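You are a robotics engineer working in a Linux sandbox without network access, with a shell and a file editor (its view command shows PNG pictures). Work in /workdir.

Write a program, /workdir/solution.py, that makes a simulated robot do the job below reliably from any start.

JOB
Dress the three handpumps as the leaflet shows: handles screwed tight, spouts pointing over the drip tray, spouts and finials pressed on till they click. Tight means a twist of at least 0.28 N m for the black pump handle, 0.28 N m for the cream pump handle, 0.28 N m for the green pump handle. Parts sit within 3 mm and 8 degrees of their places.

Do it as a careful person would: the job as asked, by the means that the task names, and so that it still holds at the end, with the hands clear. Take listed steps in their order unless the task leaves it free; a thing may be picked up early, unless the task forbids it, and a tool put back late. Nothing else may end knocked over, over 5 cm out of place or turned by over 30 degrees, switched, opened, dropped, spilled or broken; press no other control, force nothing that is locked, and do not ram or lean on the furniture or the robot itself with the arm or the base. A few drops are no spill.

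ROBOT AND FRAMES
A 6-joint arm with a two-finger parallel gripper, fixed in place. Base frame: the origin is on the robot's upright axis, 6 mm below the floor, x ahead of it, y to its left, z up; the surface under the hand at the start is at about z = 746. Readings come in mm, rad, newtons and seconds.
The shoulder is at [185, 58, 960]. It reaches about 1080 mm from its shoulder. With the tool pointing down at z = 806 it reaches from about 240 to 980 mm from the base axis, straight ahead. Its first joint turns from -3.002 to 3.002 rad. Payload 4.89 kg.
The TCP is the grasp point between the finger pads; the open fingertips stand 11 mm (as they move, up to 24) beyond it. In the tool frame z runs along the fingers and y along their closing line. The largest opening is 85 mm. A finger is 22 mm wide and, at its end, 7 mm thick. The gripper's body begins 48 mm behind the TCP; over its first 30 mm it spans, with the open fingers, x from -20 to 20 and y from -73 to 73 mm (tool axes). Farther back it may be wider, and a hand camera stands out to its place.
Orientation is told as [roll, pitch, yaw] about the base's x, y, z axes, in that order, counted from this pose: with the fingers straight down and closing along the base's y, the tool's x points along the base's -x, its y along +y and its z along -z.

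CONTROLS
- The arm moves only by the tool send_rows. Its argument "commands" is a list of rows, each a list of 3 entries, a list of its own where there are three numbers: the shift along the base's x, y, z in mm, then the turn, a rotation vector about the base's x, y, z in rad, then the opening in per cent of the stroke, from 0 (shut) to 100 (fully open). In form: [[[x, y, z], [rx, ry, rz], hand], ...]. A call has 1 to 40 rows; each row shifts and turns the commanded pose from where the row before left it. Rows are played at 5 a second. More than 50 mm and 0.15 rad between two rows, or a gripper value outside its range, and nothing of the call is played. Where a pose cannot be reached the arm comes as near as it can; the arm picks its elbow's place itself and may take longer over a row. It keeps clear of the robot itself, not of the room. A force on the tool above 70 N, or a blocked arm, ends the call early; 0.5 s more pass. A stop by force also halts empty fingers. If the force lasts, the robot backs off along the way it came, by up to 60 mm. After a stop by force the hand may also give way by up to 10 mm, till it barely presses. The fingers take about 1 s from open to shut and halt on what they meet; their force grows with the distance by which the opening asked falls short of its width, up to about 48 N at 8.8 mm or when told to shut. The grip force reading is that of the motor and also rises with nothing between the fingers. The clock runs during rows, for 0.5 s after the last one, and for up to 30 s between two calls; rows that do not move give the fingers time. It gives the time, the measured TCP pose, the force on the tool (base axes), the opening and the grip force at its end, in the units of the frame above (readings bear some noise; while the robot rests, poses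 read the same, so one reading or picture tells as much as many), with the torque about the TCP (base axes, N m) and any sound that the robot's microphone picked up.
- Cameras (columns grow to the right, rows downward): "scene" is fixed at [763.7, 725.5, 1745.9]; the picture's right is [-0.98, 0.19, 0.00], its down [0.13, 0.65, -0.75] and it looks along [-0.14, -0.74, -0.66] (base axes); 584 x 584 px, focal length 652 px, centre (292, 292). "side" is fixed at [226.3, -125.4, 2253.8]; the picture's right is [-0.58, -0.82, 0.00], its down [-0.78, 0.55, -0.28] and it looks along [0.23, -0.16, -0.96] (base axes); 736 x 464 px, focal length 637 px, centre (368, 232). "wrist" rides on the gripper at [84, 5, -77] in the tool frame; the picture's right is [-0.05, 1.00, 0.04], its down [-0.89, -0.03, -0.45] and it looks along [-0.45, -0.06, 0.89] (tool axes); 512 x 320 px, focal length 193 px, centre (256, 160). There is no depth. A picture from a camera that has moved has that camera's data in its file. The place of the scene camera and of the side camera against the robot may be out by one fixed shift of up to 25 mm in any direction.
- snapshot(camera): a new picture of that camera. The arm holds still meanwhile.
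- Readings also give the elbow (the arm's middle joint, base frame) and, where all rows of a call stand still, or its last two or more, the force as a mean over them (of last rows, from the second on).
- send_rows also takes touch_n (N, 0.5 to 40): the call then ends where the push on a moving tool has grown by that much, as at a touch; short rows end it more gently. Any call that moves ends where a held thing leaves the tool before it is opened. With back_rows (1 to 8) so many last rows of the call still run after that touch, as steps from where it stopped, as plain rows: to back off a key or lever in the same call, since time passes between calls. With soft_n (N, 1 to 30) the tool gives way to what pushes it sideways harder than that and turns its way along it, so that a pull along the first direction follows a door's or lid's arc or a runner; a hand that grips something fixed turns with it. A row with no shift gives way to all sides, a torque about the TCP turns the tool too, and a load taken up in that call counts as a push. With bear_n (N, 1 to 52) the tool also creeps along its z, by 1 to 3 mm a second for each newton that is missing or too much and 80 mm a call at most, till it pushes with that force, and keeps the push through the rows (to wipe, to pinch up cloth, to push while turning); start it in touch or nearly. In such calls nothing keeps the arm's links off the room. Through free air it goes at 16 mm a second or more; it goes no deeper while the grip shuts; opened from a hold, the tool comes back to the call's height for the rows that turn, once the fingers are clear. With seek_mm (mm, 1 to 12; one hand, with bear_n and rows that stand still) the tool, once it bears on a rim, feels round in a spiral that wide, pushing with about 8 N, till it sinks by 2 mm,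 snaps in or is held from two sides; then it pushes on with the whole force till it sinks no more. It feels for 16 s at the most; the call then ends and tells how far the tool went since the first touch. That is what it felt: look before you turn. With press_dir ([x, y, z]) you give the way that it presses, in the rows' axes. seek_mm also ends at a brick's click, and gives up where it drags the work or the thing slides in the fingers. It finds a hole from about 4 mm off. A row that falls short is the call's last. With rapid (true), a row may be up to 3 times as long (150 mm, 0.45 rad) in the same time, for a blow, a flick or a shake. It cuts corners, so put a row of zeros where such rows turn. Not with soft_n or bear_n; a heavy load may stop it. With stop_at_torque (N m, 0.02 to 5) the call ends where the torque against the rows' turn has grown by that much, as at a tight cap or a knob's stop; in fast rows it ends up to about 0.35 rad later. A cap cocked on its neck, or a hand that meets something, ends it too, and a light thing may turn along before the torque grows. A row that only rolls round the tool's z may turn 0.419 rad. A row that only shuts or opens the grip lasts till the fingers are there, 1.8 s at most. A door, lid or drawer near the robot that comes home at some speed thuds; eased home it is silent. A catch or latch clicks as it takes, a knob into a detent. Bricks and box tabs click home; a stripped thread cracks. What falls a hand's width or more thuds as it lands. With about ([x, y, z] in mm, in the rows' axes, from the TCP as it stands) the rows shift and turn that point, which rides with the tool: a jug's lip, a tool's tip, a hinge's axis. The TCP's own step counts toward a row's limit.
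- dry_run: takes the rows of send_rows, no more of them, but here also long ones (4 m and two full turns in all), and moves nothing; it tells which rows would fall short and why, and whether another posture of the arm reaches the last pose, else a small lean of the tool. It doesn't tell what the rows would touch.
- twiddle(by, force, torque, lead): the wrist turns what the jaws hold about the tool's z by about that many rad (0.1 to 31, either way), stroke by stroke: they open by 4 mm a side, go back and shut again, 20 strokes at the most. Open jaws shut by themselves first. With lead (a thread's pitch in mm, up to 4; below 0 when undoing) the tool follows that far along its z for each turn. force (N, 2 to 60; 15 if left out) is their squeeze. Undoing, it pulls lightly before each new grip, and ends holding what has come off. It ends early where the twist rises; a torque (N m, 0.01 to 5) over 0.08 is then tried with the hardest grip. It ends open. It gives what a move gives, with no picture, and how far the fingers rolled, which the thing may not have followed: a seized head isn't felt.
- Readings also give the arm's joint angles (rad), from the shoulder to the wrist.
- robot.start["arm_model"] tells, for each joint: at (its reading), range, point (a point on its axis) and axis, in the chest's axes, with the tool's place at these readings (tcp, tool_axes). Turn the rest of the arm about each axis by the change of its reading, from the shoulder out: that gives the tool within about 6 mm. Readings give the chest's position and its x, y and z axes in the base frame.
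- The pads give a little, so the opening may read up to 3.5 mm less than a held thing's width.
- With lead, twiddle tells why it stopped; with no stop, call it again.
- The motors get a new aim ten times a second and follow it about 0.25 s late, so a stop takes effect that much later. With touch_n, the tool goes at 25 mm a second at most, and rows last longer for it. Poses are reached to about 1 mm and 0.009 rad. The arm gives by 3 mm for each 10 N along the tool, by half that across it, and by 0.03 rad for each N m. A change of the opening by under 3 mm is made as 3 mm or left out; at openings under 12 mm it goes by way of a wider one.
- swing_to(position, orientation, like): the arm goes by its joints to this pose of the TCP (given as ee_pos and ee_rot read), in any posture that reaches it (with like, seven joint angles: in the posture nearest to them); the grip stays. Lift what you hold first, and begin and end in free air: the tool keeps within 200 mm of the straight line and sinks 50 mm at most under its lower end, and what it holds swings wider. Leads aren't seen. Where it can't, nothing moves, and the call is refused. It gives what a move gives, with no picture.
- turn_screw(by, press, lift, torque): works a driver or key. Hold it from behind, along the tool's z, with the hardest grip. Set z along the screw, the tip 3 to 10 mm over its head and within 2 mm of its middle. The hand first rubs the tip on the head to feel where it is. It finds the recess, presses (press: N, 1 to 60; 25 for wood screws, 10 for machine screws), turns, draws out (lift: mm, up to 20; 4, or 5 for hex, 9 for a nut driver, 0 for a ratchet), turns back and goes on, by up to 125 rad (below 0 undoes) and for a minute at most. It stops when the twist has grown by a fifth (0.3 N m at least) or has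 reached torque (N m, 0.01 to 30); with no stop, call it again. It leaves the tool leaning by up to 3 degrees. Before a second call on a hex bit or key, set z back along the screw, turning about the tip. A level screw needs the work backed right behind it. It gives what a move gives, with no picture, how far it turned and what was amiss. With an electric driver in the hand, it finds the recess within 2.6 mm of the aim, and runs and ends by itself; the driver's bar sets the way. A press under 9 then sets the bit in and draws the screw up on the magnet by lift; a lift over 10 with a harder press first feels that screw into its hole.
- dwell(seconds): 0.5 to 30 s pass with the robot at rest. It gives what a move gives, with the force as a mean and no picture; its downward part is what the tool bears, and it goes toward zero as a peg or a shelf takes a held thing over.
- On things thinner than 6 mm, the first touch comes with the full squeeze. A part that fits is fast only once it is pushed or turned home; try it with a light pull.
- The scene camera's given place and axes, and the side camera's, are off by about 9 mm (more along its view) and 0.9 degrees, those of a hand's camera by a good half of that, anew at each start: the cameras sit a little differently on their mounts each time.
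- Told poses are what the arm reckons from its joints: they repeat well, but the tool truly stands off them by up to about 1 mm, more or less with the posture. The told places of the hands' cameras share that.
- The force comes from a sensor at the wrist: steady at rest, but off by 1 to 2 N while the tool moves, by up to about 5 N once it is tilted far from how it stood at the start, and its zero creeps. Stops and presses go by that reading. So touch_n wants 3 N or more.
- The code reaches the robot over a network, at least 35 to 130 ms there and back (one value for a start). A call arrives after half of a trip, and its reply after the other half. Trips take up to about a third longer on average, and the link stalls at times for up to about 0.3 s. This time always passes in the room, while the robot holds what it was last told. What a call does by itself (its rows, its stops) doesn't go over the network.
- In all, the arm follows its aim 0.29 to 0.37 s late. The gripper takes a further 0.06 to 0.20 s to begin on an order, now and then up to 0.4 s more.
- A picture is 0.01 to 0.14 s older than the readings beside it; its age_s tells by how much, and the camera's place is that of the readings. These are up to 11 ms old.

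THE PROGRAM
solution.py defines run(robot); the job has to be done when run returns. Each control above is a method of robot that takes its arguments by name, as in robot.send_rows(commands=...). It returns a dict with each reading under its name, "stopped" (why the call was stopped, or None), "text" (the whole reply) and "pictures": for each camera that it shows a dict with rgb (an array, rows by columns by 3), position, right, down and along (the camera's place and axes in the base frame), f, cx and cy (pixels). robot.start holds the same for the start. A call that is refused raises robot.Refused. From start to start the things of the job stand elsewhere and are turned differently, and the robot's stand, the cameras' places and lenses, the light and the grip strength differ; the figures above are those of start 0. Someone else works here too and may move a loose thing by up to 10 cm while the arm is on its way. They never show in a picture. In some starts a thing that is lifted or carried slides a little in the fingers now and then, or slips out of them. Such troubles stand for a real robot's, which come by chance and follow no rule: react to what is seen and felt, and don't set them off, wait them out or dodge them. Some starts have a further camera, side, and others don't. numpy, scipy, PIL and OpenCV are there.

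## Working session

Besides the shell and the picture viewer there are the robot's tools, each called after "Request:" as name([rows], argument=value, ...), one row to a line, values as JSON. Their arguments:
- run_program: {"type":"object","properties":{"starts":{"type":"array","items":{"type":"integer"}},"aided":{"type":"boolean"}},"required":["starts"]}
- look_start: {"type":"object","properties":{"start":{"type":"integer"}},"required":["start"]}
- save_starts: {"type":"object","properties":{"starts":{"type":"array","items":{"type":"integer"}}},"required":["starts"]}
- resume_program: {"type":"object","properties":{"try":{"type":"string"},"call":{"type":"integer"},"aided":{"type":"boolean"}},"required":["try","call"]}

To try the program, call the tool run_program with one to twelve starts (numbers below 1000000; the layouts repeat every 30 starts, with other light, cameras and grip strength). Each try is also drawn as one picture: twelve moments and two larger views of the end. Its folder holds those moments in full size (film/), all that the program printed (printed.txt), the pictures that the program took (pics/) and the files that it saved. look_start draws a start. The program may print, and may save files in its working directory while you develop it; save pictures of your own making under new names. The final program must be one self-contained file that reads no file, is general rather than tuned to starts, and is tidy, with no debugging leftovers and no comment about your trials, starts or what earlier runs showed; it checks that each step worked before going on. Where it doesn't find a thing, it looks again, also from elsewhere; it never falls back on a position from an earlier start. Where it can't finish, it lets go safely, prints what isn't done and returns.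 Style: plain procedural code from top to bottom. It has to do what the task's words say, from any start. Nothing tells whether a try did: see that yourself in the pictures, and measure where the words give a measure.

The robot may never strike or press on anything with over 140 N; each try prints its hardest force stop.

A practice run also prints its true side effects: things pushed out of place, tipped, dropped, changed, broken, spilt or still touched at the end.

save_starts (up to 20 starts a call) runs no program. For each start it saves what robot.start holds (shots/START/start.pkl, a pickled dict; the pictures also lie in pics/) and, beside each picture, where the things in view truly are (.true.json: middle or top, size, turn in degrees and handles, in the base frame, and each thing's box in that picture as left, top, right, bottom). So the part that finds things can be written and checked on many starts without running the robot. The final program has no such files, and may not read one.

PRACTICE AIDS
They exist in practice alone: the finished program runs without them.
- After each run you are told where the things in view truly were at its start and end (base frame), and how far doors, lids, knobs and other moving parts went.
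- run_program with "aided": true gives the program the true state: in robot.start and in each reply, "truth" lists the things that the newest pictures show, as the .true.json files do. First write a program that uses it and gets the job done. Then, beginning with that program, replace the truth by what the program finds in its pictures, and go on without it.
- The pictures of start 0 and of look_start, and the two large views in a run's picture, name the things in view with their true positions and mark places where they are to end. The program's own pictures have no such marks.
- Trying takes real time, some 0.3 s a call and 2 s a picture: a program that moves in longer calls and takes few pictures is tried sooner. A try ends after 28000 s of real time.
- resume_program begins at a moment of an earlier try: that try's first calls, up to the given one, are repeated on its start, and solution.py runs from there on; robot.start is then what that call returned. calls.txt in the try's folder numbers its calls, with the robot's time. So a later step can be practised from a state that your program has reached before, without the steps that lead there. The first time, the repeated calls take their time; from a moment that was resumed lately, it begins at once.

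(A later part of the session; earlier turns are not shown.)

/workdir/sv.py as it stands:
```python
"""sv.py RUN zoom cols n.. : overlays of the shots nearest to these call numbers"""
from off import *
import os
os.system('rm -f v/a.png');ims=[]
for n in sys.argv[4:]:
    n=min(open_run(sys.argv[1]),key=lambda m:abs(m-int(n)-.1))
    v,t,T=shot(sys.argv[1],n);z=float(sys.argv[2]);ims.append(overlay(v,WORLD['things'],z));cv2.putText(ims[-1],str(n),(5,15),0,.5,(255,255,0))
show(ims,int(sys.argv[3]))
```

Request:
run_program(starts=[58,65,67,68,69,73,74,75], aided=true)

```text
start 58: the program ran to its end; ended at 1463 s after 647 calls; force stops 0; side effects: none; picture: runs/038_start58/film.png
truly, at the start (base frame, mm): drip tray middle [450.0, -259.0, 752.0], turned -144.0 degrees; drip grid middle [386.0, -518.0, 756.0], turned 145.0 degrees; pillar collar middle [957.0, -10.0, 749.0], turned 178.0 degrees; red pump clip middle [541.0, -632.0, 777.0], turned -100.0 degrees; handle ferrule middle [638.0, -173.0, 755.0], turned 159.0 degrees; pillar collar middle [792.0, -282.0, 749.0], turned 97.0 degrees; blue pump clip middle [321.0, -757.0, 777.0], turned -176.0 degrees; handle ferrule middle [681.0, 11.0, 755.0], turned 130.0 degrees; pillar collar middle [632.0, -95.0, 749.0], turned -102.0 degrees; yellow pump clip middle [285.0, -343.0, 777.0], turned -24.0 degrees; handle ferrule middle [725.0, -240.0, 755.0], turned -160.0 degrees; black pump handle middle [700.0, -171.0, 757.0], turned -49.0 degrees; brass finial middle [739.0, 100.0, 756.0], turned 144.0 degrees; swan neck spout middle [207.0, -508.0, 835.0], turned -124.0 degrees; cream pump handle middle [938.0, -250.0, 762.0], turned 9.0 degrees; brass finial middle [435.0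, -158.0, 756.0], turned -158.0 degrees
truly, at the end (base frame, mm): drip tray middle [632.0, -437.0, 758.0], turned -136.0 degrees; drip grid middle [632.0, -436.0, 765.0], turned -136.0 degrees; pillar collar middle [553.0, -355.0, 778.0], turned 74.0 degrees; red pump clip middle [619.0, -276.0, 847.0], turned -136.0 degrees; handle ferrule middle [480.0, -427.0, 840.0], turned 157.0 degrees; pillar collar middle [479.0, -427.0, 778.0], turned 36.0 degrees; blue pump clip middle [545.0, -347.0, 847.0], turned -136.0 degrees; handle ferrule middle [554.0, -356.0, 840.0], turned 100.0 degrees; pillar collar middle [628.0, -284.0, 778.0], turned 122.0 degrees; yellow pump clip middle [472.0, -418.0, 847.0], turned -136.0 degrees; handle ferrule middle [627.0, -283.0, 840.0], turned -24.0 degrees; black pump handle middle [627.0, -284.0, 930.0], turned -58.0 degrees; brass finial middle [627.0, -284.0, 1012.0], turned -68.0 degrees; swan neck spout middle [683.0, -340.0, 851.0], turned -135.0 degrees; cream pump handle middle [554.0, -355.0, 930.0], turned 97.0 degrees; brass finial middle [554.0, -355.0, 1012.0], turned 66.0 degrees
The three pumps are dressed.
plinth [ 553.3 -354.5  741.3] yaw -135.8 s 0.934 real 1508

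start 65: the program ran to its end; ended at 1654 s after 687 calls; force stops 0; side effects: none; picture: runs/038_start65/film.png
truly, at the start (base frame, mm): drip tray middle [364.0, -623.0, 751.0], turned -31.0 degrees; drip grid middle [365.0, -319.0, 755.0], turned 37.0 degrees; pillar collar middle [525.0, -148.0, 748.0], turned 172.0 degrees; red pump clip middle [166.0, -523.0, 775.0], turned 146.0 degrees; handle ferrule middle [522.0, -314.0, 754.0], turned 134.0 degrees; pillar collar middle [725.0, -202.0, 748.0], turned -67.0 degrees; blue pump clip middle [237.0, -663.0, 775.0], turned -143.0 degrees; handle ferrule middle [572.0, -62.0, 754.0], turned 61.0 degrees; pillar collar middle [721.0, -345.0, 748.0], turned -145.0 degrees; yellow pump clip middle [418.0, -815.0, 775.0], turned -25.0 degrees; handle ferrule middle [742.0, -480.0, 754.0], turned 122.0 degrees; black pump handle middle [684.0, -26.0, 761.0], turned -123.0 degrees; brass finial middle [710.0, -539.0, 754.0], turned 179.0 degrees; swan neck spout middle [117.0, -717.0, 833.0], turned -120.0 degrees; cream pump handle middle [663.0, -419.0, 765.0], turned -51.0 degrees; brass finial middle [899.0, -30.0, 754.0], turned 155.0 degrees
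truly, at the end (base frame, mm): drip tray middle [590.0, -504.0, 756.0], turned 45.0 degrees; drip grid middle [589.0, -504.0, 764.0], turned 45.0 degrees; pillar collar middle [511.0, -424.0, 776.0], turned 142.0 degrees; red pump clip middle [575.0, -344.0, 844.0], turned -135.0 degrees; handle ferrule middle [437.0, -496.0, 838.0], turned -16.0 degrees; pillar collar middle [438.0, -496.0, 776.0], turned -8.0 degrees; blue pump clip middle [503.0, -415.0, 844.0], turned -135.0 degrees; handle ferrule middle [583.0, -351.0, 838.0], turned -180.0 degrees; pillar collar middle [583.0, -352.0, 776.0], turned 4.0 degrees; yellow pump clip middle [430.0, -487.0, 844.0], turned -136.0 degrees; handle ferrule middle [510.0, -424.0, 838.0], turned -73.0 degrees; black pump handle middle [583.0, -352.0, 927.0], turned -20.0 degrees; brass finial middle [510.0, -423.0, 1008.0], turned -31.0 degrees; swan neck spout middle [638.0, -408.0, 848.0], turned -135.0 degrees; cream pump handle middle [510.0, -423.0, 928.0], turned 151.0 degrees; brass finial middle [583.0, -352.0, 1008.0], turned 20.0 degrees
The three pumps are dressed.
plinth [ 510.3 -423.5  741.1] yaw -135.3 s 0.930 real 1638

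start 67: the program ran to its end; ended at 1732 s after 728 calls; force stops 0; side effects: none; picture: runs/038_start67/film.png
truly, at the start (base frame, mm): drip tray middle [378.0, -294.0, 759.0], turned -111.0 degrees; drip grid middle [301.0, -479.0, 763.0], turned -33.0 degrees; pillar collar middle [563.0, -211.0, 756.0], turned -74.0 degrees; red pump clip middle [169.0, -766.0, 784.0], turned -71.0 degrees; handle ferrule middle [960.0, -321.0, 762.0], turned -174.0 degrees; pillar collar middle [999.0, -76.0, 756.0], turned 13.0 degrees; blue pump clip middle [392.0, -772.0, 784.0], turned -63.0 degrees; handle ferrule middle [510.0, -93.0, 762.0], turned -47.0 degrees; pillar collar middle [784.0, -283.0, 756.0], turned 179.0 degrees; yellow pump clip middle [123.0, -472.0, 784.0], turned 56.0 degrees; handle ferrule middle [736.0, -366.0, 762.0], turned 84.0 degrees; black pump handle middle [962.0, -47.0, 764.0], turned -16.0 degrees; brass finial middle [490.0, -196.0, 762.0], turned -60.0 degrees; swan neck spout middle [203.0, -676.0, 844.0], turned -145.0 degrees; cream pump handle middle [822.0, -329.0, 764.0], turned 103.0 degrees; brass finial middle [814.0, 36.0, 762.0], turned -90.0 degrees
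truly, at the end (base frame, mm): drip tray middle [604.0, -471.0, 765.0], turned -140.0 degrees; drip grid middle [604.0, -470.0, 772.0], turned -140.0 degrees; pillar collar middle [611.0, -312.0, 785.0], turned 146.0 degrees; red pump clip middle [603.0, -303.0, 856.0], turned -140.0 degrees; handle ferrule middle [447.0, -449.0, 850.0], turned -59.0 degrees; pillar collar middle [447.0, -448.0, 785.0], turned -81.0 degrees; blue pump clip middle [521.0, -371.0, 856.0], turned -140.0 degrees; handle ferrule middle [610.0, -312.0, 850.0], turned -97.0 degrees; pillar collar middle [529.0, -381.0, 785.0], turned 173.0 degrees; yellow pump clip middle [440.0, -439.0, 856.0], turned -140.0 degrees; handle ferrule middle [528.0, -380.0, 850.0], turned -41.0 degrees; black pump handle middle [610.0, -312.0, 943.0], turned -157.0 degrees; brass finial middle [610.0, -312.0, 1027.0], turned 80.0 degrees; swan neck spout middle [663.0, -375.0, 860.0], turned -139.0 degrees; cream pump handle middle [528.0, -380.0, 943.0], turned -88.0 degrees; brass finial middle [447.0, -449.0, 1027.0], turned 55.0 degrees
The three pumps are dressed.
plinth [ 527.9 -380.7  749.1] yaw -140.1 s 0.968 real 1721

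start 68: the program ran to its end; ended at 1879 s after 712 calls; force stops 0; side effects: none; picture: runs/038_start68/film.png
truly, at the start (base frame, mm): drip tray middle [328.0, -439.0, 742.0], turned 137.0 degrees; drip grid middle [515.0, -286.0, 746.0], turned 41.0 degrees; pillar collar middle [700.0, 4.0, 739.0], turned -174.0 degrees; red pump clip middle [352.0, -286.0, 767.0], turned 19.0 degrees; handle ferrule middle [594.0, 0.0, 745.0], turned 15.0 degrees; pillar collar middle [900.0, -267.0, 739.0], turned 39.0 degrees; blue pump clip middle [461.0, -824.0, 767.0], turned 169.0 degrees; handle ferrule middle [691.0, -143.0, 745.0], turned 25.0 degrees; pillar collar middle [778.0, -174.0, 739.0], turned -138.0 degrees; yellow pump clip middle [441.0, -213.0, 767.0], turned 160.0 degrees; handle ferrule middle [808.0, -371.0, 745.0], turned 138.0 degrees; black pump handle middle [775.0, -121.0, 747.0], turned 54.0 degrees; brass finial middle [913.0, 121.0, 745.0], turned -58.0 degrees; swan neck spout middle [317.0, -540.0, 825.0], turned -141.0 degrees; cream pump handle middle [544.0, -109.0, 747.0], turned 92.0 degrees; brass finial middle [834.0, -319.0, 745.0], turned 54.0 degrees
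truly, at the end (base frame, mm): drip tray middle [426.0, -435.0, 756.0], turned 135.0 degrees; drip grid middle [515.0, -286.0, 746.0], turned 41.0 degrees; pillar collar middle [700.0, 4.0, 739.0], turned -174.0 degrees; red pump clip middle [352.0, -286.0, 767.0], turned 19.0 degrees; handle ferrule middle [594.0, 0.0, 745.0], turned 15.0 degrees; pillar collar middle [900.0, -267.0, 739.0], turned 39.0 degrees; blue pump clip middle [461.0, -824.0, 767.0], turned 169.0 degrees; handle ferrule middle [691.0, -143.0, 745.0], turned 25.0 degrees; pillar collar middle [778.0, -174.0, 739.0], turned -138.0 degrees; yellow pump clip middle [441.0, -213.0, 767.0], turned 160.0 degrees; handle ferrule middle [819.0, -376.0, 745.0], turned 135.0 degrees; black pump handle middle [775.0, -121.0, 747.0], turned 54.0 degrees; brass finial middle [913.0, 121.0, 745.0], turned -58.0 degrees; swan neck spout middle [317.0, -540.0, 825.0], turned -141.0 degrees; cream pump handle middle [544.0, -109.0, 747.0], turned 92.0 degrees; brass finial middle [512.0, -550.0, 745.0], turned -22.0 degrees
Trouble: the tray did not go into its seat.
Trouble: the hand met something on its way down.
Trouble: the hand met something on its way down.
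Trouble: the hand met something on its way down.
Trouble: the hand met something on its way down.
Trouble: the hand met something on its way down.
Trouble: the hand met something on its way down.
Trouble: the hand met something on its way down.
Trouble: the hand met something on its way down.
Trouble: the hand met something on its way down.
Trouble: the hand met something on its way down.
Trouble: the hand met something on its way down.
Trouble: the hand met something on its way down.
Trouble: the hand met something on its way down.
Not done: tray, grid, spout, spout, spout, collar, collar, collar, red clip, blue clip, yellow clip, ferrule, ferrule, ferrule, black handle, cream handle, green handle, finial, finial, finial.
plinth [ 598.  -310.9  732.1] yaw -132.1 s 0.947 real 1569

start 69: the program ran to its end; ended at 1835 s after 757 calls; force stops 0; side effects: none; picture: runs/038_start69/film.png
truly, at the start (base frame, mm): drip tray middle [474.0, -242.0, 751.0], turned -149.0 degrees; drip grid middle [450.0, -479.0, 755.0], turned -34.0 degrees; pillar collar middle [620.0, -16.0, 748.0], turned 59.0 degrees; red pump clip middle [661.0, -660.0, 776.0], turned 107.0 degrees; handle ferrule middle [758.0, 86.0, 754.0], turned -136.0 degrees; pillar collar middle [752.0, -8.0, 748.0], turned 98.0 degrees; blue pump clip middle [265.0, -662.0, 776.0], turned 42.0 degrees; handle ferrule middle [971.0, -113.0, 754.0], turned -79.0 degrees; pillar collar middle [911.0, -291.0, 748.0], turned -1.0 degrees; yellow pump clip middle [407.0, -557.0, 776.0], turned 49.0 degrees; handle ferrule middle [991.0, -179.0, 754.0], turned -8.0 degrees; black pump handle middle [616.0, -100.0, 756.0], turned 64.0 degrees; brass finial middle [1069.0, -189.0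, 754.0], turned -34.0 degrees; swan neck spout middle [264.0, -556.0, 838.0], turned -134.0 degrees; cream pump handle middle [867.0, -258.0, 764.0], turned 121.0 degrees; brass finial middle [925.0, -169.0, 754.0], turned -152.0 degrees
truly, at the end (base frame, mm): drip tray middle [728.0, -377.0, 757.0], turned -130.0 degrees; drip grid middle [729.0, -376.0, 765.0], turned 49.0 degrees; pillar collar middle [704.0, -216.0, 777.0], turned -55.0 degrees; red pump clip middle [696.0, -208.0, 851.0], turned -130.0 degrees; handle ferrule middle [705.0, -215.0, 844.0], turned 27.0 degrees; pillar collar middle [636.0, -300.0, 777.0], turned -137.0 degrees; blue pump clip middle [626.0, -292.0, 851.0], turned -129.0 degrees; handle ferrule middle [636.0, -300.0, 844.0], turned 43.0 degrees; pillar collar middle [567.0, -385.0, 777.0], turned -131.0 degrees; yellow pump clip middle [557.0, -376.0, 851.0], turned -129.0 degrees; handle ferrule middle [566.0, -384.0, 844.0], turned 147.0 degrees; black pump handle middle [705.0, -216.0, 939.0], turned -95.0 degrees; brass finial middle [636.0, -300.0, 1026.0], turned 116.0 degrees; swan neck spout middle [770.0, -270.0, 855.0], turned -130.0 degrees; cream pump handle middle [636.0, -300.0, 939.0], turned 114.0 degrees; brass finial middle [566.0, -384.0, 1026.0], turned 4.0 degrees
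The three pumps are dressed.
plinth [ 635.2 -300.   740.7] yaw -129.6 s 0.993 real 1853

start 73: the program ran to its end; ended at 1683 s after 716 calls; force stops 0; side effects: none; picture: runs/038_start73/film.png
truly, at the start (base frame, mm): drip tray middle [156.0, -648.0, 743.0], turned -56.0 degrees; drip grid middle [280.0, -488.0, 747.0], turned -118.0 degrees; pillar collar middle [520.0, -356.0, 739.0], turned 153.0 degrees; red pump clip middle [243.0, -1005.0, 770.0], turned 37.0 degrees; handle ferrule middle [894.0, -361.0, 746.0], turned 60.0 degrees; pillar collar middle [633.0, -622.0, 739.0], turned 44.0 degrees; blue pump clip middle [331.0, -907.0, 770.0], turned -75.0 degrees; handle ferrule middle [611.0, -379.0, 746.0], turned 12.0 degrees; pillar collar middle [618.0, -492.0, 739.0], turned 150.0 degrees; yellow pump clip middle [90.0, -734.0, 770.0], turned 124.0 degrees; handle ferrule middle [799.0, -267.0, 746.0], turned 63.0 degrees; black pump handle middle [680.0, -585.0, 754.0], turned 86.0 degrees; brass finial middle [333.0, -312.0, 746.0], turned 123.0 degrees; swan neck spout middle [-22.0, -812.0, 835.0], turned -145.0 degrees; cream pump handle middle [693.0, -455.0, 748.0], turned -15.0 degrees; brass finial middle [515.0, -188.0, 746.0], turned -53.0 degrees
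truly, at the end (base frame, mm): drip tray middle [476.0, -665.0, 749.0], turned -140.0 degrees; drip grid middle [477.0, -666.0, 757.0], turned -140.0 degrees; pillar collar middle [483.0, -495.0, 771.0], turned 12.0 degrees; red pump clip middle [475.0, -485.0, 848.0], turned -140.0 degrees; handle ferrule middle [307.0, -643.0, 841.0], turned -94.0 degrees; pillar collar middle [307.0, -642.0, 771.0], turned -97.0 degrees; blue pump clip middle [387.0, -559.0, 848.0], turned -141.0 degrees; handle ferrule middle [484.0, -495.0, 841.0], turned 123.0 degrees; pillar collar middle [395.0, -569.0, 771.0], turned -65.0 degrees; yellow pump clip middle [300.0, -633.0, 848.0], turned -140.0 degrees; handle ferrule middle [395.0, -569.0, 841.0], turned 14.0 degrees; black pump handle middle [483.0, -494.0, 941.0], turned -138.0 degrees; brass finial middle [308.0, -642.0, 1032.0], turned -94.0 degrees; swan neck spout middle [540.0, -562.0, 852.0], turned -139.0 degrees; cream pump handle middle [395.0, -568.0, 941.0], turned 72.0 degrees; brass finial middle [483.0, -494.0, 1032.0], turned 92.0 degrees
Trouble: the green handle is not where it was.
Trouble: the finial is not where it was.
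The three pumps are dressed.
plinth [ 395.3 -568.9  731.2] yaw -140.0 s 1.043 real 1630

start 74: the program ran to its end; ended at 1717 s after 706 calls; force stops 0; side effects: none; picture: runs/038_start74/film.png
truly, at the start (base frame, mm): drip tray middle [435.0, -250.0, 750.0], turned -138.0 degrees; drip grid middle [384.0, -520.0, 755.0], turned -41.0 degrees; pillar collar middle [666.0, -108.0, 747.0], turned -62.0 degrees; red pump clip middle [271.0, -529.0, 778.0], turned -5.0 degrees; handle ferrule middle [795.0, -162.0, 754.0], turned 128.0 degrees; pillar collar middle [815.0, -322.0, 747.0], turned -60.0 degrees; blue pump clip middle [475.0, -783.0, 778.0], turned 22.0 degrees; handle ferrule middle [871.0, -263.0, 754.0], turned 54.0 degrees; pillar collar middle [557.0, -55.0, 747.0], turned 160.0 degrees; yellow pump clip middle [363.0, -649.0, 778.0], turned 87.0 degrees; handle ferrule middle [761.0, -63.0, 754.0], turned 28.0 degrees; black pump handle middle [753.0, 80.0, 756.0], turned -28.0 degrees; brass finial middle [818.0, 2.0, 754.0], turned 144.0 degrees; swan neck spout middle [165.0, -605.0, 845.0], turned -128.0 degrees; cream pump handle middle [970.0, -97.0, 770.0], turned -61.0 degrees; brass finial middle [764.0, -475.0, 754.0], turned 116.0 degrees
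truly, at the end (base frame, mm): drip tray middle [660.0, -454.0, 757.0], turned 48.0 degrees; drip grid middle [660.0, -454.0, 765.0], turned -133.0 degrees; pillar collar middle [564.0, -366.0, 779.0], turned 166.0 degrees; red pump clip middle [634.0, -270.0, 859.0], turned -129.0 degrees; handle ferrule middle [644.0, -278.0, 852.0], turned -65.0 degrees; pillar collar middle [484.0, -453.0, 779.0], turned -13.0 degrees; blue pump clip middle [554.0, -357.0, 859.0], turned -133.0 degrees; handle ferrule middle [485.0, -452.0, 852.0], turned -80.0 degrees; pillar collar middle [644.0, -278.0, 779.0], turned 147.0 degrees; yellow pump clip middle [475.0, -444.0, 859.0], turned -133.0 degrees; handle ferrule middle [564.0, -366.0, 852.0], turned 30.0 degrees; black pump handle middle [644.0, -278.0, 956.0], turned -15.0 degrees; brass finial middle [564.0, -365.0, 1049.0], turned 11.0 degrees; swan neck spout middle [712.0, -340.0, 864.0], turned -132.0 degrees; cream pump handle middle [564.0, -365.0, 956.0], turned -21.0 degrees; brass finial middle [644.0, -278.0, 1049.0], turned -90.0 degrees
The three pumps are dressed.
plinth [ 563.7 -365.5  738.1] yaw -132.5 s 1.078 real 1732

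start 75: the program ran to its end; ended at 2058 s after 859 calls; force stops 0; side effects: none; picture: runs/038_start75/film.png
truly, at the start (base frame, mm): drip tray middle [267.0, -408.0, 750.0], turned -108.0 degrees; drip grid middle [240.0, -694.0, 754.0], turned -47.0 degrees; pillar collar middle [487.0, -257.0, 747.0], turned 158.0 degrees; red pump clip middle [411.0, -839.0, 777.0], turned -58.0 degrees; handle ferrule middle [458.0, -42.0, 753.0], turned 45.0 degrees; pillar collar middle [774.0, -130.0, 747.0], turned -37.0 degrees; blue pump clip middle [78.0, -574.0, 777.0], turned 59.0 degrees; handle ferrule middle [645.0, -37.0, 753.0], turned 63.0 degrees; pillar collar middle [661.0, -397.0, 747.0], turned 4.0 degrees; yellow pump clip middle [24.0, -951.0, 777.0], turned -78.0 degrees; handle ferrule middle [650.0, -477.0, 753.0], turned -167.0 degrees; black pump handle middle [587.0, -410.0, 765.0], turned 166.0 degrees; brass finial middle [765.0, -485.0, 754.0], turned -102.0 degrees; swan neck spout middle [30.0, -692.0, 842.0], turned -121.0 degrees; cream pump handle middle [663.0, -178.0, 770.0], turned 117.0 degrees; brass finial middle [490.0, -177.0, 754.0], turned -27.0 degrees
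truly, at the end (base frame, mm): drip tray middle [486.0, -566.0, 756.0], turned -131.0 degrees; drip grid middle [484.0, -565.0, 765.0], turned 49.0 degrees; pillar collar middle [390.0, -483.0, 778.0], turned 48.0 degrees; red pump clip middle [455.0, -387.0, 856.0], turned -131.0 degrees; handle ferrule middle [390.0, -483.0, 848.0], turned 33.0 degrees; pillar collar middle [465.0, -395.0, 778.0], turned -7.0 degrees; blue pump clip middle [380.0, -474.0, 856.0], turned -131.0 degrees; handle ferrule middle [314.0, -570.0, 848.0], turned 172.0 degrees; pillar collar middle [314.0, -570.0, 778.0], turned -37.0 degrees; yellow pump clip middle [305.0, -561.0, 856.0], turned -131.0 degrees; handle ferrule middle [465.0, -396.0, 848.0], turned -34.0 degrees; black pump handle middle [465.0, -395.0, 949.0], turned -73.0 degrees; brass finial middle [390.0, -482.0, 1040.0], turned 52.0 degrees; swan neck spout middle [532.0, -454.0, 860.0], turned -131.0 degrees; cream pump handle middle [390.0, -482.0, 949.0], turned 12.0 degrees; brass finial middle [314.0, -569.0, 1040.0], turned -67.0 degrees
Trouble: the grid slipped out of the fingers.
Trouble: the finial slipped out of the fingers.
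Trouble: the fingers did not close on the finial.
Trouble: the finial slipped out of the fingers.
The three pumps are dressed.
plinth [ 389.5 -482.5  739.1] yaw -130.9 s 1.047 real 1962
```

```bash
cd /workdir; sed -n 18,135p runs/038_start68/log.txt | cut -c1-215
```

```text
  34  104.4 FILL tray (0, 121.1, 6)
  34  104.4 PLAN finial ASIDE c0 0/0 hold (0, 0, 8) open 41/39 r 839 cpu 21
  35  132.3     . (17, array([164.7, -34.3, -95.2]))  p [835.0, -320.3, 844.7] F [0.0, -1.1, -0.4] T [0.14, 0.02, -0.01] w 41.3    
  36  132.3 check finial moved(tool) [0.4 0.1 0. ] [ 0. -0. -0.] edge 0.77 paint 0.93 TRUE-est(tool) [1.2 0.8 0.8] tilt 0/0 yaw 54
  37  137.2     . (20, array([ -0.4,  -0. , -85.8])) {'touch_n': 6} p [834.5, -320.6, 759.0] F [-0.1, -1.0, -0.6] T [0.16, -0.01, 0.0] w 41.3    
  38  137.2 check finial moved(tool) [ 0.1  0.1 -0. ] [ 0. -0. -0.] edge 0.76 paint 0.96 TRUE-est(tool) [1.1 0.7 0.8] tilt 0/0 yaw 54
  39  138.6     . (2, array([ 0.1,  0.4, -0.1])) {'touch_n': 6} p [834.6, -319.9, 758.4] F [-0.1, -0.7, -0.4] T [0.12, -0.02, 0.0] w 41.3    
  40  139.8     . twiddle {'seconds': 0.5} p [834.6, -320.0, 758.5] F [-0.2, -0.9, -0.5] T [0.14, -0.02, 0.01] w 41.3    
  41  141.8     . (2, array([0., 0., 0.]))  p [834.6, -320.0, 758.6] F [-0.2, -0.7, -0.7] T [0.13, -0.03, 0.0] w 23.0    
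  42  144.2     . (8, array([ 0.,  0., 30.]))  p [834.4, -319.8, 789.2] F [-0.9, -0.4, -1.5] T [0.07, -0.12, -0.02] w 23.0    
  43  145.6     . (3, array([ 0. ,  0. , 60.1]))  p [834.3, -319.8, 848.8] F [0.9, -0.6, -1.3] T [0.09, 0.13, -0.03] w 23.0    
  44  150.6     . (21, array([-324.6, -229.9,    0. ]))  p [510.3, -550.0, 848.8] F [0.8, -0.9, -0.7] T [0.15, 0.13, 0.0] w 23.0    
  45  150.6 inhand finial moved(tool) [0. 0. 0.] [0. 0. 0.] edge 0.74 paint 0.87 TRUE-est(tool) [1.2 0.5 1. ] tilt 0/0 yaw 54
  46  154.9     . (17, array([ -0.3,   0.1, -78.2])) {'touch_n': 5} p [510.3, -550.0, 770.6] F [-0.1, -0.5, -1.0] T [0.07, -0.02, 0.02] w 23.0    
  47  157.1     . (18, array([  0.,   0., -40.])) {'touch_n': 4} p [510.2, -550.2, 758.8] F [-0.1, -0.6, 0.0] T [0.08, -0.05, 0.01] w 23.0 stopped in row 8: the force on the tool changed by as much as was asked; th 
  48  158.7     . (2, array([0., 0., 0.]))  p [510.2, -550.2, 758.8] F [0.0, -0.6, -0.3] T [0.09, 0.0, 0.0] w 39.4    
  49  160.7     . (6, array([ 0.,  0., 45.]))  p [510.2, -550.1, 803.2] F [0.0, 0.0, -1.0] T [0.01, 0.0, -0.02] w 39.4    
  50  160.7 stayed finial moved(tool) [0. 0. 0.] [0. 0. 0.] edge 0.77 paint 0.94 TRUE-est(tool) [1.2 0.7 0.8] tilt 0/0 yaw 53
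  51  162.0     . (2, array([ 0. ,  0. , 40.9]))  p [510.3, -550.4, 844.9] F [0.1, -0.7, -1.1] T [0.1, 0.0, -0.02] w 39.4    
  52  165.2     . (12, array([ -1.2, -19.4, 140.2]))  p [509.2, -569.2, 984.9] F [0.0, -0.7, 0.0] T [0.12, 0.0, 0.0] w 84.6    
  54  169.8     . (18, array([-6.8, 51.4, -1.5]))  p [502.8, -518.1, 983.2] F [-0.6, -0.5, -0.5] T [0.09, -0.09, 0.0] w 84.6    
  56  174.3     . (18, array([  8.2, -12.3,   1.7]))  p [509.7, -529.6, 985.3] F [-0.1, -1.4, -0.8] T [0.17, 0.01, -0.04] w 84.6    
  57  174.3 REVIEW []
  57  174.3 PLAN tray seat c1 0/0 hold (0, -28, 14) open 20/18 r 509 cpu 4
  58  188.7     . (40, array([-164.1,  108.3, -138.7]))  p [346.6, -421.8, 846.1] F [-0.3, -1.2, 0.3] T [0.18, -0.05, 0.0] w 19.9    
  59  189.7     . (1, array([0., 0., 0.]))  p [346.6, -421.8, 846.2] F [-0.2, -1.0, 0.4] T [0.15, -0.04, 0.0] w 19.9    
  60  189.7 check tray moved(tool) [0.1 0.2 0. ] [ 0.   0.  -0.2] edge 0.74 paint 0.94 TRUE-est(tool) [-0.6 -1.8  0.4] tilt 0/0 yaw 0
  61  194.5     . (19, array([ -1.1,   0.3, -81.8])) {'touch_n': 6} p [346.0, -422.0, 764.4] F [0.4, -0.6, -0.5] T [0.09, 0.06, 0.01] w 19.9    
  62  195.7     . (2, array([-0.5,  0.5, -0. ])) {'touch_n': 6} p [345.0, -421.1, 764.3] F [0.3, -0.8, -0.6] T [0.14, 0.04, 0.01] w 19.9    
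  63  196.9     . (2, array([ 0.5, -0.4,  0.1])) {'touch_n': 6} p [345.1, -421.1, 764.3] F [0.3, -0.9, -0.5] T [0.14, 0.05, 0.02] w 19.9    
  64  196.9 check tray moved(tool) [-0.2  0.2  0. ] [-0.  0. -0.] edge 0.39 paint 0.90 
  65  198.3     . (2, array([-0.3,  0. ,  0. ])) {'touch_n': 6} p [345.2, -421.1, 764.3] F [0.4, -1.0, -0.7] T [0.14, 0.06, 0.01] w 19.9    
  66  199.4     . twiddle {'seconds': 0.5} p [345.2, -421.1, 764.3] F [0.3, -0.8, -0.7] T [0.12, 0.04, 0.02] w 19.9    
  67  201.5     . (2, array([0., 0., 0.]))  p [345.2, -421.2, 764.3] F [-0.5, -0.8, 1.1] T [0.46, 0.28, 0.03] w 2.7    
  68  203.9     . (8, array([ 0.,  0., 30.]))  p [345.1, -421.4, 794.5] F [0.9, 0.0, -1.9] T [0.02, 0.19, -0.01] w 2.7    
  69  205.3     . (3, array([ 0.,  0., 60.]))  p [344.9, -421.3, 854.6] F [-0.2, -0.9, -2.2] T [0.13, 0.02, -0.01] w 2.7    
  70  214.2     . (40, array([357.6,  15.6,  -0. ]))  p [703.1, -406.2, 854.6] F [0.1, -0.6, -1.7] T [0.17, 0.0, 0.01] w 2.7    
  71  215.4     . (2, array([0., 0., 0.]))  p [703.1, -406.3, 854.9] F [0.3, -0.9, -2.3] T [0.19, 0.02, 0.01] w 2.7    
  72  215.4 inhand tray moved(tool) [0. 0. 0.] [0. 0. 0.] edge 0.40 paint 0.53 
  73  219.8     . (16, array([ -0.3,   0.8, -71.3])) {'touch_n': 5} p [703.1, -404.3, 788.8] F [-0.2, -0.8, -1.5] T [0.17, -0.04, -0.01] w 2.7 stopped in row 16: the force on the tool changed by as much as was asked
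  74  219.8 inhand tray moved(tool) [0. 0. 0.] [0. 0. 0.] edge 0.48 paint 0.44 
  75  221.6     . (3, array([-0.3, -1.2, -5.2])) {'touch_n': 5} p [703.3, -405.9, 786.2] F [0.0, -0.7, 3.1] T [0.35, -0.48, 0.03] w 2.7    
  76  222.8     . (2, array([-0.5,  0.4, -2.6])) {'touch_n': 6} p [703.7, -406.0, 784.9] F [-0.4, 0.0, 6.0] T [0.42, -0.54, 0.18] w 2.7    
  77  224.0     . (2, array([-0.9,  0.5, -1.3])) {'touch_n': 6} p [703.4, -405.7, 784.7] F [0.7, -0.6, 8.0] T [0.26, -0.56, 0.01] w 2.7    
  78  225.2     . (11, array([  0. ,   0. , -23.6])) {'touch_n': 4} p [702.7, -405.5, 785.2] F [1.0, -1.0, 2.1] T [0.13, -0.22, -0.05] w 2.7 stopped in row 3: the force on the tool changed by as much as was asked; t
  79  242.7     . (5, array([0., 0., 0.])) {'bear_n': 8, 'seek_mm': 3, 'press_dir': [0, 0, -1]} p [699.5, -404.2, 784.1] F [-0.4, -2.9, 6.0] T [0.03, -0.23, 0.08] w 2.7    
  80  243.9     . (11, array([  0. ,   0. , -23.2])) {'touch_n': 4} p [698.9, -403.3, 784.4] F [0.1, -1.1, 0.3] T [0.16, -0.1, 0.0] w 2.7 stopped in row 3: the force on the tool changed by as much as was asked; th  
  81  246.9     . (5, array([0., 0., 0.])) {'bear_n': 8, 'seek_mm': 5, 'press_dir': [0, 0, -1]} p [700.9, -401.7, 776.5] F [-0.7, -0.9, -0.4] T [-0.04, -0.07, 0.0] w 2.7 stopped in row 5: it sank and bears again, or
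  82  248.1     . (8, array([  0.,   0., -16.])) {'touch_n': 4} p [700.9, -401.7, 776.5] F [-0.2, -0.5, -0.8] T [-0.05, -0.03, 0.02] w 2.7 stopped in row 3: the force on the tool changed by as much as was asked; th 
  83  249.3     . (2, array([ 1.9, -3.8,  0.7])) {'touch_n': 6} p [702.7, -406.0, 778.5] F [-0.7, 1.6, 2.4] T [-0.26, 0.32, -0.21] w 2.7    
  84  250.5     . (2, array([ 0.1,  0.5, -1.3])) {'touch_n': 6} p [702.9, -405.2, 777.6] F [-0.9, 0.5, 2.2] T [-0.25, 0.34, -0.18] w 2.7    
  85  251.7     . (2, array([0.1, 0.3, 1.4]))  p [702.6, -405.0, 778.3] F [-0.7, 0.1, 1.5] T [-0.13, 0.27, -0.14] w 2.7    
  86  253.9     . (7, array([5.4, 5.9, 0. ])) {'touch_n': 4} p [708.2, -399.1, 777.6] F [-0.9, -1.7, 0.4] T [-0.16, 0.2, 0.0] w 2.7    
  87  255.3     . (3, array([-5.3, -5.9,  0. ]))  p [703.5, -404.2, 777.7] F [0.3, 0.0, -1.4] T [0.03, 0.08, -0.01] w 2.7    
  88  257.5     . (7, array([-5.4, -5.9,  0. ])) {'touch_n': 4} p [697.6, -410.6, 777.6] F [0.1, -0.8, -1.8] T [0.19, 0.02, 0.0] w 2.7    
  89  258.9     . (3, array([5.3, 5.9, 0. ]))  p [702.8, -404.9, 777.1] F [-0.3, -1.4, -2.0] T [0.19, -0.03, 0.02] w 2.7    
  89  258.9 WALLS tray []
  90  260.7     . (5, array([ 0. ,  0. , 16.5]))  p [702.9, -404.9, 793.8] F [-0.1, -0.6, -2.8] T [0.14, -0.02, -0.02] w 2.7    
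  91  262.3     . (4, array([ -0.1,  -0.3, -11.5])) {'touch_n': 5} p [703.0, -405.0, 782.3] F [0.1, -1.1, -2.2] T [0.21, 0.01, 0.02] w 2.7    
  92  263.5     . (2, array([-0.2, -0.5,  1.3])) {'touch_n': 6} p [703.1, -406.0, 783.9] F [-0.2, -1.1, -2.8] T [0.2, -0.04, 0.01] w 2.7    
  93  263.5 SLID tray [0.1 0.1 8.9] 
  93  263.5 inhand tray moved(tool) [0.1 0.1 8.9] [-0.  0.  0.] edge 0.57 paint 0.55 
  94  265.6     . (3, array([-0.2,  0.4,  8.6])) {'touch_n': 5} p [703.2, -404.7, 791.9] F [0.0, -1.1, -2.2] T [0.21, -0.01, -0.01] w 2.7    
  95  266.8     . (2, array([-0.3, -0.9,  0.6])) {'touch_n': 6} p [702.1, -405.5, 793.4] F [-0.3, -0.9, -1.7] T [0.19, -0.05, 0.0] w 2.7    
  96  268.0     . (2, array([ 0.8, -0.1, -0.9])) {'touch_n': 6} p [703.1, -406.7, 791.6] F [0.0, -1.0, -1.8] T [0.2, 0.0, 0.0] w 2.7    
  97  270.5     . (10, array([  0. ,   0. , -21.6])) {'touch_n': 4} p [703.2, -406.8, 776.5] F [0.1, -0.8, -1.6] T [0.2, -0.04, 0.0] w 2.7 stopped in row 9: the force on the tool changed by as much as was asked; th 
  98  271.6     . (2, array([-0.3,  1.2,  0.7])) {'touch_n': 6} p [702.9, -404.8, 777.8] F [0.2, -1.1, -0.6] T [0.2, -0.11, -0.06] w 2.7    
  99  272.9     . (2, array([-0. , -0.8, -0.6])) {'touch_n': 6} p [703.3, -405.9, 776.9] F [0.7, -0.2, -0.1] T [0.36, -0.15, 0.03] w 2.7    
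 100  274.0     . (2, array([ 0.4, -0.3,  0.7]))  p [703.3, -405.8, 777.3] F [0.2, -0.9, -2.1] T [0.19, 0.02, 0.0] w 2.7    
 101  276.2     . (7, array([5.3, 5.9, 0. ])) {'touch_n': 4} p [708.3, -400.3, 777.3] F [0.1, -0.4, -1.8] T [0.13, -0.02, 0.0] w 2.7    
 102  277.6     . (3, array([-5.3, -5.9,  0. ]))  p [703.4, -406.1, 777.5] F [-0.1, -0.8, -1.9] T [0.17, -0.02, 0.0] w 2.7    
 103  279.9     . (7, array([-5.3, -5.9,  0. ])) {'touch_n': 4} p [697.8, -412.0, 776.9] F [0.0, -0.8, -1.2] T [0.22, -0.04, 0.0] w 2.7    
 104  281.2     . (3, array([5.3, 5.9, 0. ]))  p [703.1, -405.9, 777.2] F [-0.4, -0.9, -2.1] T [0.19, -0.09, 0.0] w 2.7    
 104  281.2 WALLS tray []
 105  283.3     . (6, array([ 0. ,  0. , 24.8]))  p [703.1, -406.3, 802.2] F [0.4, -0.3, -2.5] T [0.11, 0.05, -0.01] w 2.7    
 106  284.9     . (4, array([ -0.4,   0.3, -10.2])) {'touch_n': 5} p [703.1, -406.2, 792.3] F [0.5, -0.6, -2.0] T [0.14, 0.06, 0.03] w 2.7    
 107  286.1     . (2, array([-0.2,  0.6,  0.2])) {'touch_n': 6} p [703.1, -405.2, 792.0] F [0.1, -0.5, -1.4] T [0.12, 0.0, 0.01] w 2.7    
 108  286.1 inhand tray moved(tool) [0. 0. 0.] [0. 0. 0.] edge 0.48 paint 0.57 
 109  287.8     . (2, array([-0.2, -0.4,  0.5])) {'touch_n': 5} p [702.1, -405.1, 792.3] F [0.4, -0.4, -1.5] T [0.11, 0.03, 0.01] w 2.7    
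 110  288.9     . (2, array([ 0.8, -0.5,  0.2])) {'touch_n': 6} p [703.1, -406.2, 793.0] F [-0.3, -0.4, -1.8] T [0.11, -0.05, 0.0] w 2.7    
 111  290.1     . (2, array([-0.2,  0.6, -0.5])) {'touch_n': 6} p [703.0, -405.2, 792.2] F [0.1, -0.5, -1.6] T [0.12, -0.01, 0.0] w 2.7    
 112  292.5     . (10, array([  0. ,   0. , -22.5])) {'touch_n': 4} p [703.4, -405.6, 777.0] F [0.7, -0.9, -1.9] T [0.2, 0.08, 0.03] w 2.7 stopped in row 8: the force on the tool changed by as much as was asked; th 
 113  293.7     . (2, array([0., 0., 1.]))  p [703.4, -405.4, 777.4] F [0.6, -0.7, -2.0] T [0.15, 0.06, 0.02] w 2.7    
 114  295.9     . (7, array([5.4, 5.9, 0. ])) {'touch_n': 4} p [708.8, -399.4, 778.1] F [-0.3, -0.5, -2.0] T [0.11, -0.06, 0.0] w 2.7    
 115  297.3     . (3, array([-5.3, -5.9,  0. ]))  p [703.2, -405.8, 778.0] F [-0.1, -0.9, -2.7] T [0.2, -0.02, -0.01] w 2.7    
 116  299.5     . (7, array([-5.4, -5.9,  0. ])) {'touch_n': 4} p [697.6, -411.5, 778.2] F [0.1, -0.6, -2.0] T [0.16, 0.0, 0.01] w 2.7    
 117  300.9     . (3, array([5.3, 5.9, 0. ]))  p [703.1, -405.5, 777.7] F [-0.7, -0.4, -2.3] T [0.11, -0.12, 0.01] w 2.7    
 117  300.9 WALLS tray []
 118  302.9     . (6, array([ 0. ,  0. , 24.6]))  p [702.7, -405.0, 802.2] F [-0.3, -0.8, -2.7] T [0.16, -0.06, -0.01] w 2.7    
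 118  302.9 INSERTED tray [-0.4  0.7 23.5] [0.2 0.3 0.1]
 118  302.9 PRINT Trouble: the tray did not go into its seat.
 119  304.4     . (3, array([ 0. ,  0. , 60.6]))  p [702.9, -405.6, 863.0] F [-0.2, -0.9, -2.4] T [0.19, -0.04, -0.01] w 2.7    
 120  313.2     . (40, array([-324.6,  -20.5,   -0.1]))  p [377.8, -426.0, 862.7] F [0.3, -1.3, -2.4] T [0.21, 0.09, 0.01] w 2.7    
 121  314.4     . (2, array([0., 0., 0.]))  p [377.9, -426.0, 862.7] F [0.2, -1.1, -2.3] T [0.19, 0.07, 0.01] w 2.7    
 122  314.4 inhand tray moved(tool) [0. 0. 0.] [0. 0. 0.] edge 0.47 paint 0.78 
 123  319.0     . (17, array([  0.8,  -0.1, -77.5])) {'touch_n': 5} p [379.8, -425.9, 786.3] F [0.7, -0.5, 1.2] T [-0.13, -0.16, 0.06] w 2.7    
 124  321.3     . (18, array([  0.,   0., -40.])) {'touch_n': 4} p [380.2, -426.0, 773.6] F [0.2, -0.7, 0.1] T [-0.12, -0.14, 0.01] w 2.7 stopped in row 8: the force on the tool changed by as much as was asked; th  
 125  322.9     . (2, array([0., 0., 0.]))  p [380.0, -425.8, 773.1] F [0.4, -0.7, -0.5] T [0.1, 0.05, 0.01] w 18.7    
 126  324.9     . (6, array([ 0.,  0., 45.]))  p [380.1, -425.7, 818.3] F [0.5, -0.7, -1.1] T [0.11, 0.06, -0.01] w 18.7    
 127  324.9 stayed tray moved(tool) [0. 0. 0.] [0. 0. 0.] edge 0.43 paint 0.90 
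 128  326.2     . (2, array([ 0. ,  0. , 27.6]))  p [380.3, -425.8, 845.3] F [0.3, -0.3, -1.2] T [0.05, 0.03, 0.0] w 18.7    
 129  331.4     . (17, array([-23. , -38.4, 137. ]))  p [357.4, -465.1, 982.4] F [-0.4, -0.2, -0.3] T [0.05, -0.06, 0.0] w 85.0    
 131  336.0     . (18, array([-2. , 52.9, -0.7]))  p [355.2, -411.4, 981.7] F [-0.2, -0.5, -1.0] T [0.08, -0.04, 0.01] w 85.0    
 133  340.7     . (18, array([  7.6, -14.2,   1.5]))  p [362.6, -425.6, 983.7] F [0.6, -0.6, -1.0] T [0.06, 0.1, -0.03] w 85.0    
 135  346.5     . (14, array([-30.6, -87. , -10.9]))  p [332.3, -512.5, 972.6] F [0.0, -0.5, -0.5] T [0.09, 0.01, 0.01] w 85.0    
 137  351.3     . (19, array([-79. , 103.1, -15.8]))  p [252.7, -409.5, 956.7] F [0.5, -1.1, -0.4] T [0.15, 0.02, 0.06] w 85.0    
 139  356.1     . (19, array([142.9,  71.2,   0.1]))  p [395.8, -338.4, 956.8] F [0.3, -0.3, -2.1] T [-0.09, 0.02, -0.02] w 85.0    
 141  360.8     . (19, array([  31.8, -134.6,   16. ]))  p [427.6, -472.6, 972.5] F [-0.1, -0.5, -0.7] T [0.07, 0.0, -0.01] w 85.0    
 143  370.9     . (39, array([300.3, 741.1, 124.6]))  p [728.3, 268.1, 1097.4] F [-0.6, -0.7, -0.5] T [0.14, -0.09, -0.03] w 85.0    
 145  374.7     . (14, array([  48.6, -202.4,   -0.3]))  p [776.7, 65.9, 1097.2] F [-0.4, 0.0, 0.1] T [0.01, -0.05, 0.0] w 85.0    
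 147  378.5     . (14, array([ -11.1, -208.6,   -0.1]))  p [765.3, -142.9, 1096.9] F [0.2, -1.0, -0.3] T [0.16, 0.03, 0.02] w 85.0    
 149  382.4     . (14, array([ -70.2, -196.3,    0.2]))  p [694.8, -339.1, 1097.4] F [0.3, -0.6, -0.6] T [0.12, 0.05, 0.03] w 85.0    
 151  386.1     . (14, array([-123.7, -168. ,   -0.3]))  p [571.3, -506.5, 1096.6] F [0.3, -0.8, -0.5] T [0.15, 0.04, 0.04] w 85.0    
 153  389.9     . (14, array([-167. , -125.9,    0.5]))  p [404.3, -632.3, 1097.4] F [0.2, 0.1, -0.6] T [0.02, 0.01, 0.02] w 85.0    
 155  393.6     . (14, array([-195.9,  -72.3,   -0.3]))  p [208.5, -705.1, 1097.0] F [0.6, -0.1, -0.5] T [0.03, 0.05, 0.03] w 85.0    
 157  400.6     . (30, array([-45.4, 215.8,   0.1]))  p [162.5, -489.4, 1097.0] F [-0.4, -0.4, -1.4] T [0.05, -0.01, 0.0] w 85.0    
 159  404.3     . (14, array([197.7,  89.5,   0.1]))  p [360.4, -399.5, 1097.3] F [-0.4, -0.8, -1.3] T [0.06, -0.03, -0.02] w 85.0    
 161  408.1     . (14, array([140.6, 163.9,  -0.2]))  p [500.6, -235.9, 1097.0] F [-0.1, -0.8, -0.6] T [0.06, -0.05, -0.01] w 85.0    
```

View /workdir/runs/038_start68/film.png

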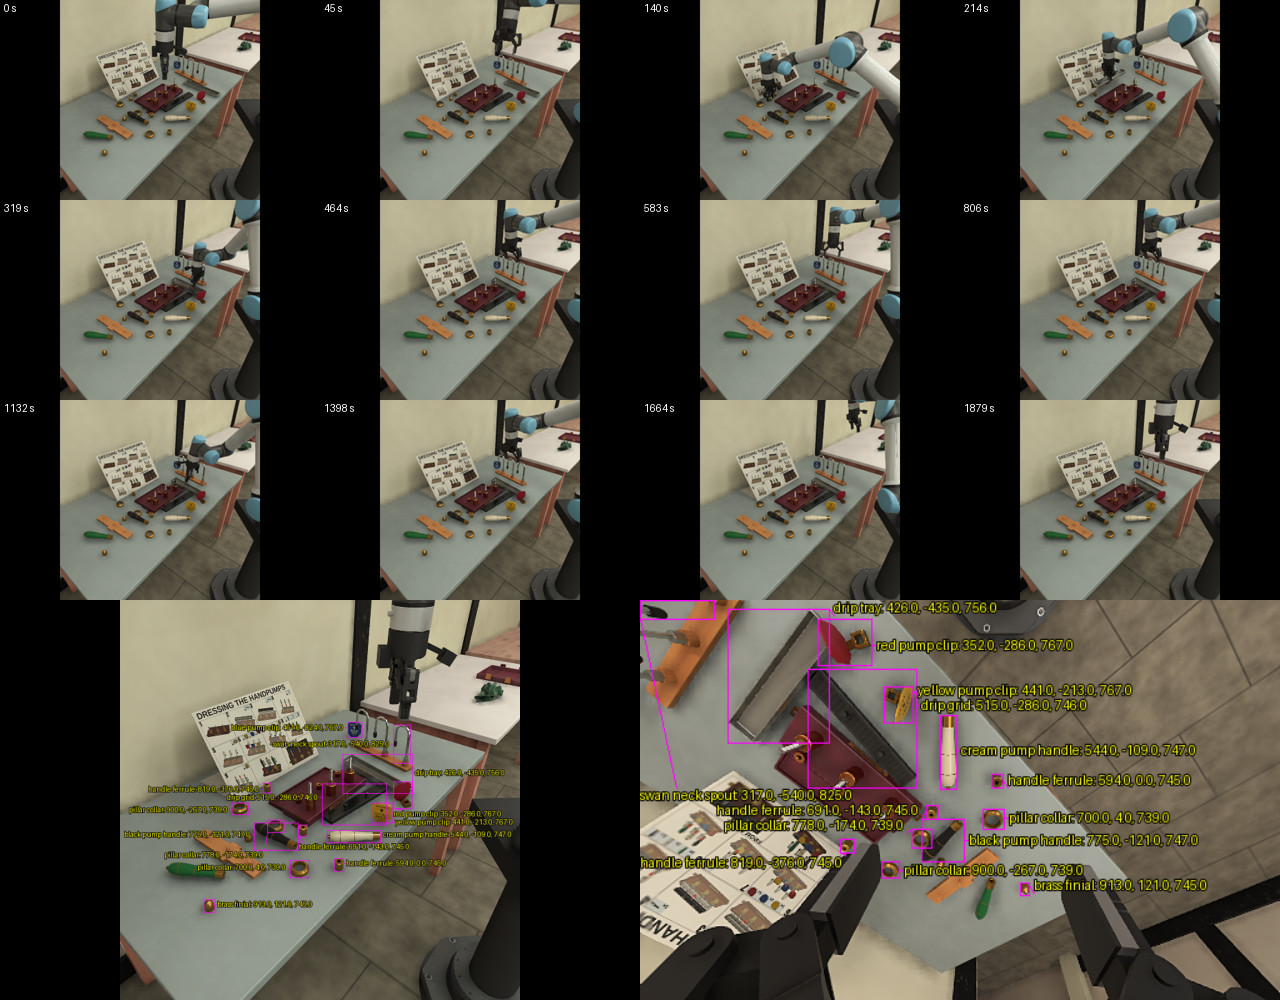

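```bash
cd /workdir; export OMP_NUM_THREADS=1 OPENBLAS_NUM_THREADS=1; grep -E "PLAN|REVIEW|PRINT|check" runs/038_start68/log.txt | sed -n 8,30p | cut -c1-200; python3 sv.py 038_start68 1.2 3 60 64 72 130 132 170
```

```text
 118  302.9 PRINT Trouble: the tray did not go into its seat.
 166  415.6 REVIEW [('tray', [427.0, -438.0, 742.0], 0.52), ('finial', None, 0.65), ('ferrule', [819.0, -378.0, 745.0], 0.57)]
 166  415.6 PLAN tray seat c1 0/0 hold (0, -28, 14) open 20/18 r 574 cpu 0
 169  440.8 check tray moved(tool) [-0.1 -0.4  0. ] [ 0.  -0.  -0.2] edge 0.68 paint 0.94 TRUE-est(tool) [ -2.7  -1.4 -13.6] tilt 6/0 yaw -179
 170  445.2 PRINT Trouble: the hand met something on its way down.
 211  537.6 REVIEW [('finial', None, 0.65)]
 211  537.6 PLAN tray seat c4 12-/12- hold (0, -28, 14) open 20/18 r 576 cpu 2
 213  553.1 check tray moved(tool) [1.  0.2 0.2] [-0. -0.  0.] edge 0.73 paint 0.95 TRUE-est(tool) [  3.1   0.  -13.3] tilt 6/0 yaw -179
 214  557.5 PRINT Trouble: the hand met something on its way down.
 255  651.7 REVIEW [('finial', None, 0.65)]
 255  651.7 PLAN tray seat c5 0/0 hold (-40, -28, 14) open 20/18 r 535 cpu 2
 257  669.8 check tray moved(tool) [-0.5  0.4  0. ] [0.  0.  0.2] edge 0.65 paint 0.93 TRUE-est(tool) [  1.7  -0.  -13.6] tilt 6/0 yaw -180
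 258  674.5 PRINT Trouble: the hand met something on its way down.
 299  767.0 REVIEW [('finial', None, 0.65)]
 299  767.0 PLAN tray seat c5 0/0 hold (40, -28, 14) open 20/18 r 610 cpu 2
 301  782.5 check tray moved(tool) [-0.1  0.2  0. ] [-0.  -0.   0.1] edge 0.63 paint 0.95 TRUE-est(tool) [  1.7   0.2 -13.6] tilt 6/0 yaw -180
 302  786.7 PRINT Trouble: the hand met something on its way down.
 343  880.0 REVIEW [('finial', None, 0.65)]
 343  880.0 PLAN tray seat c5 0/0 hold (-40, -28, 14) open 20/18 r 535 cpu 3
 346  902.1 check tray moved(tool) [ 0.1 -0.2  0. ] [-0.  0.  0.] edge 0.63 paint 0.94 TRUE-est(tool) [ -1.2   0.2 -13.6] tilt 6/0 yaw -179
 347  906.7 PRINT Trouble: the hand met something on its way down.
 388  999.2 REVIEW [('finial', None, 0.65)]
 388  999.2 PLAN tray seat c5 0/0 hold (40, -28, 14) open 20/18 r 610 cpu 3
```

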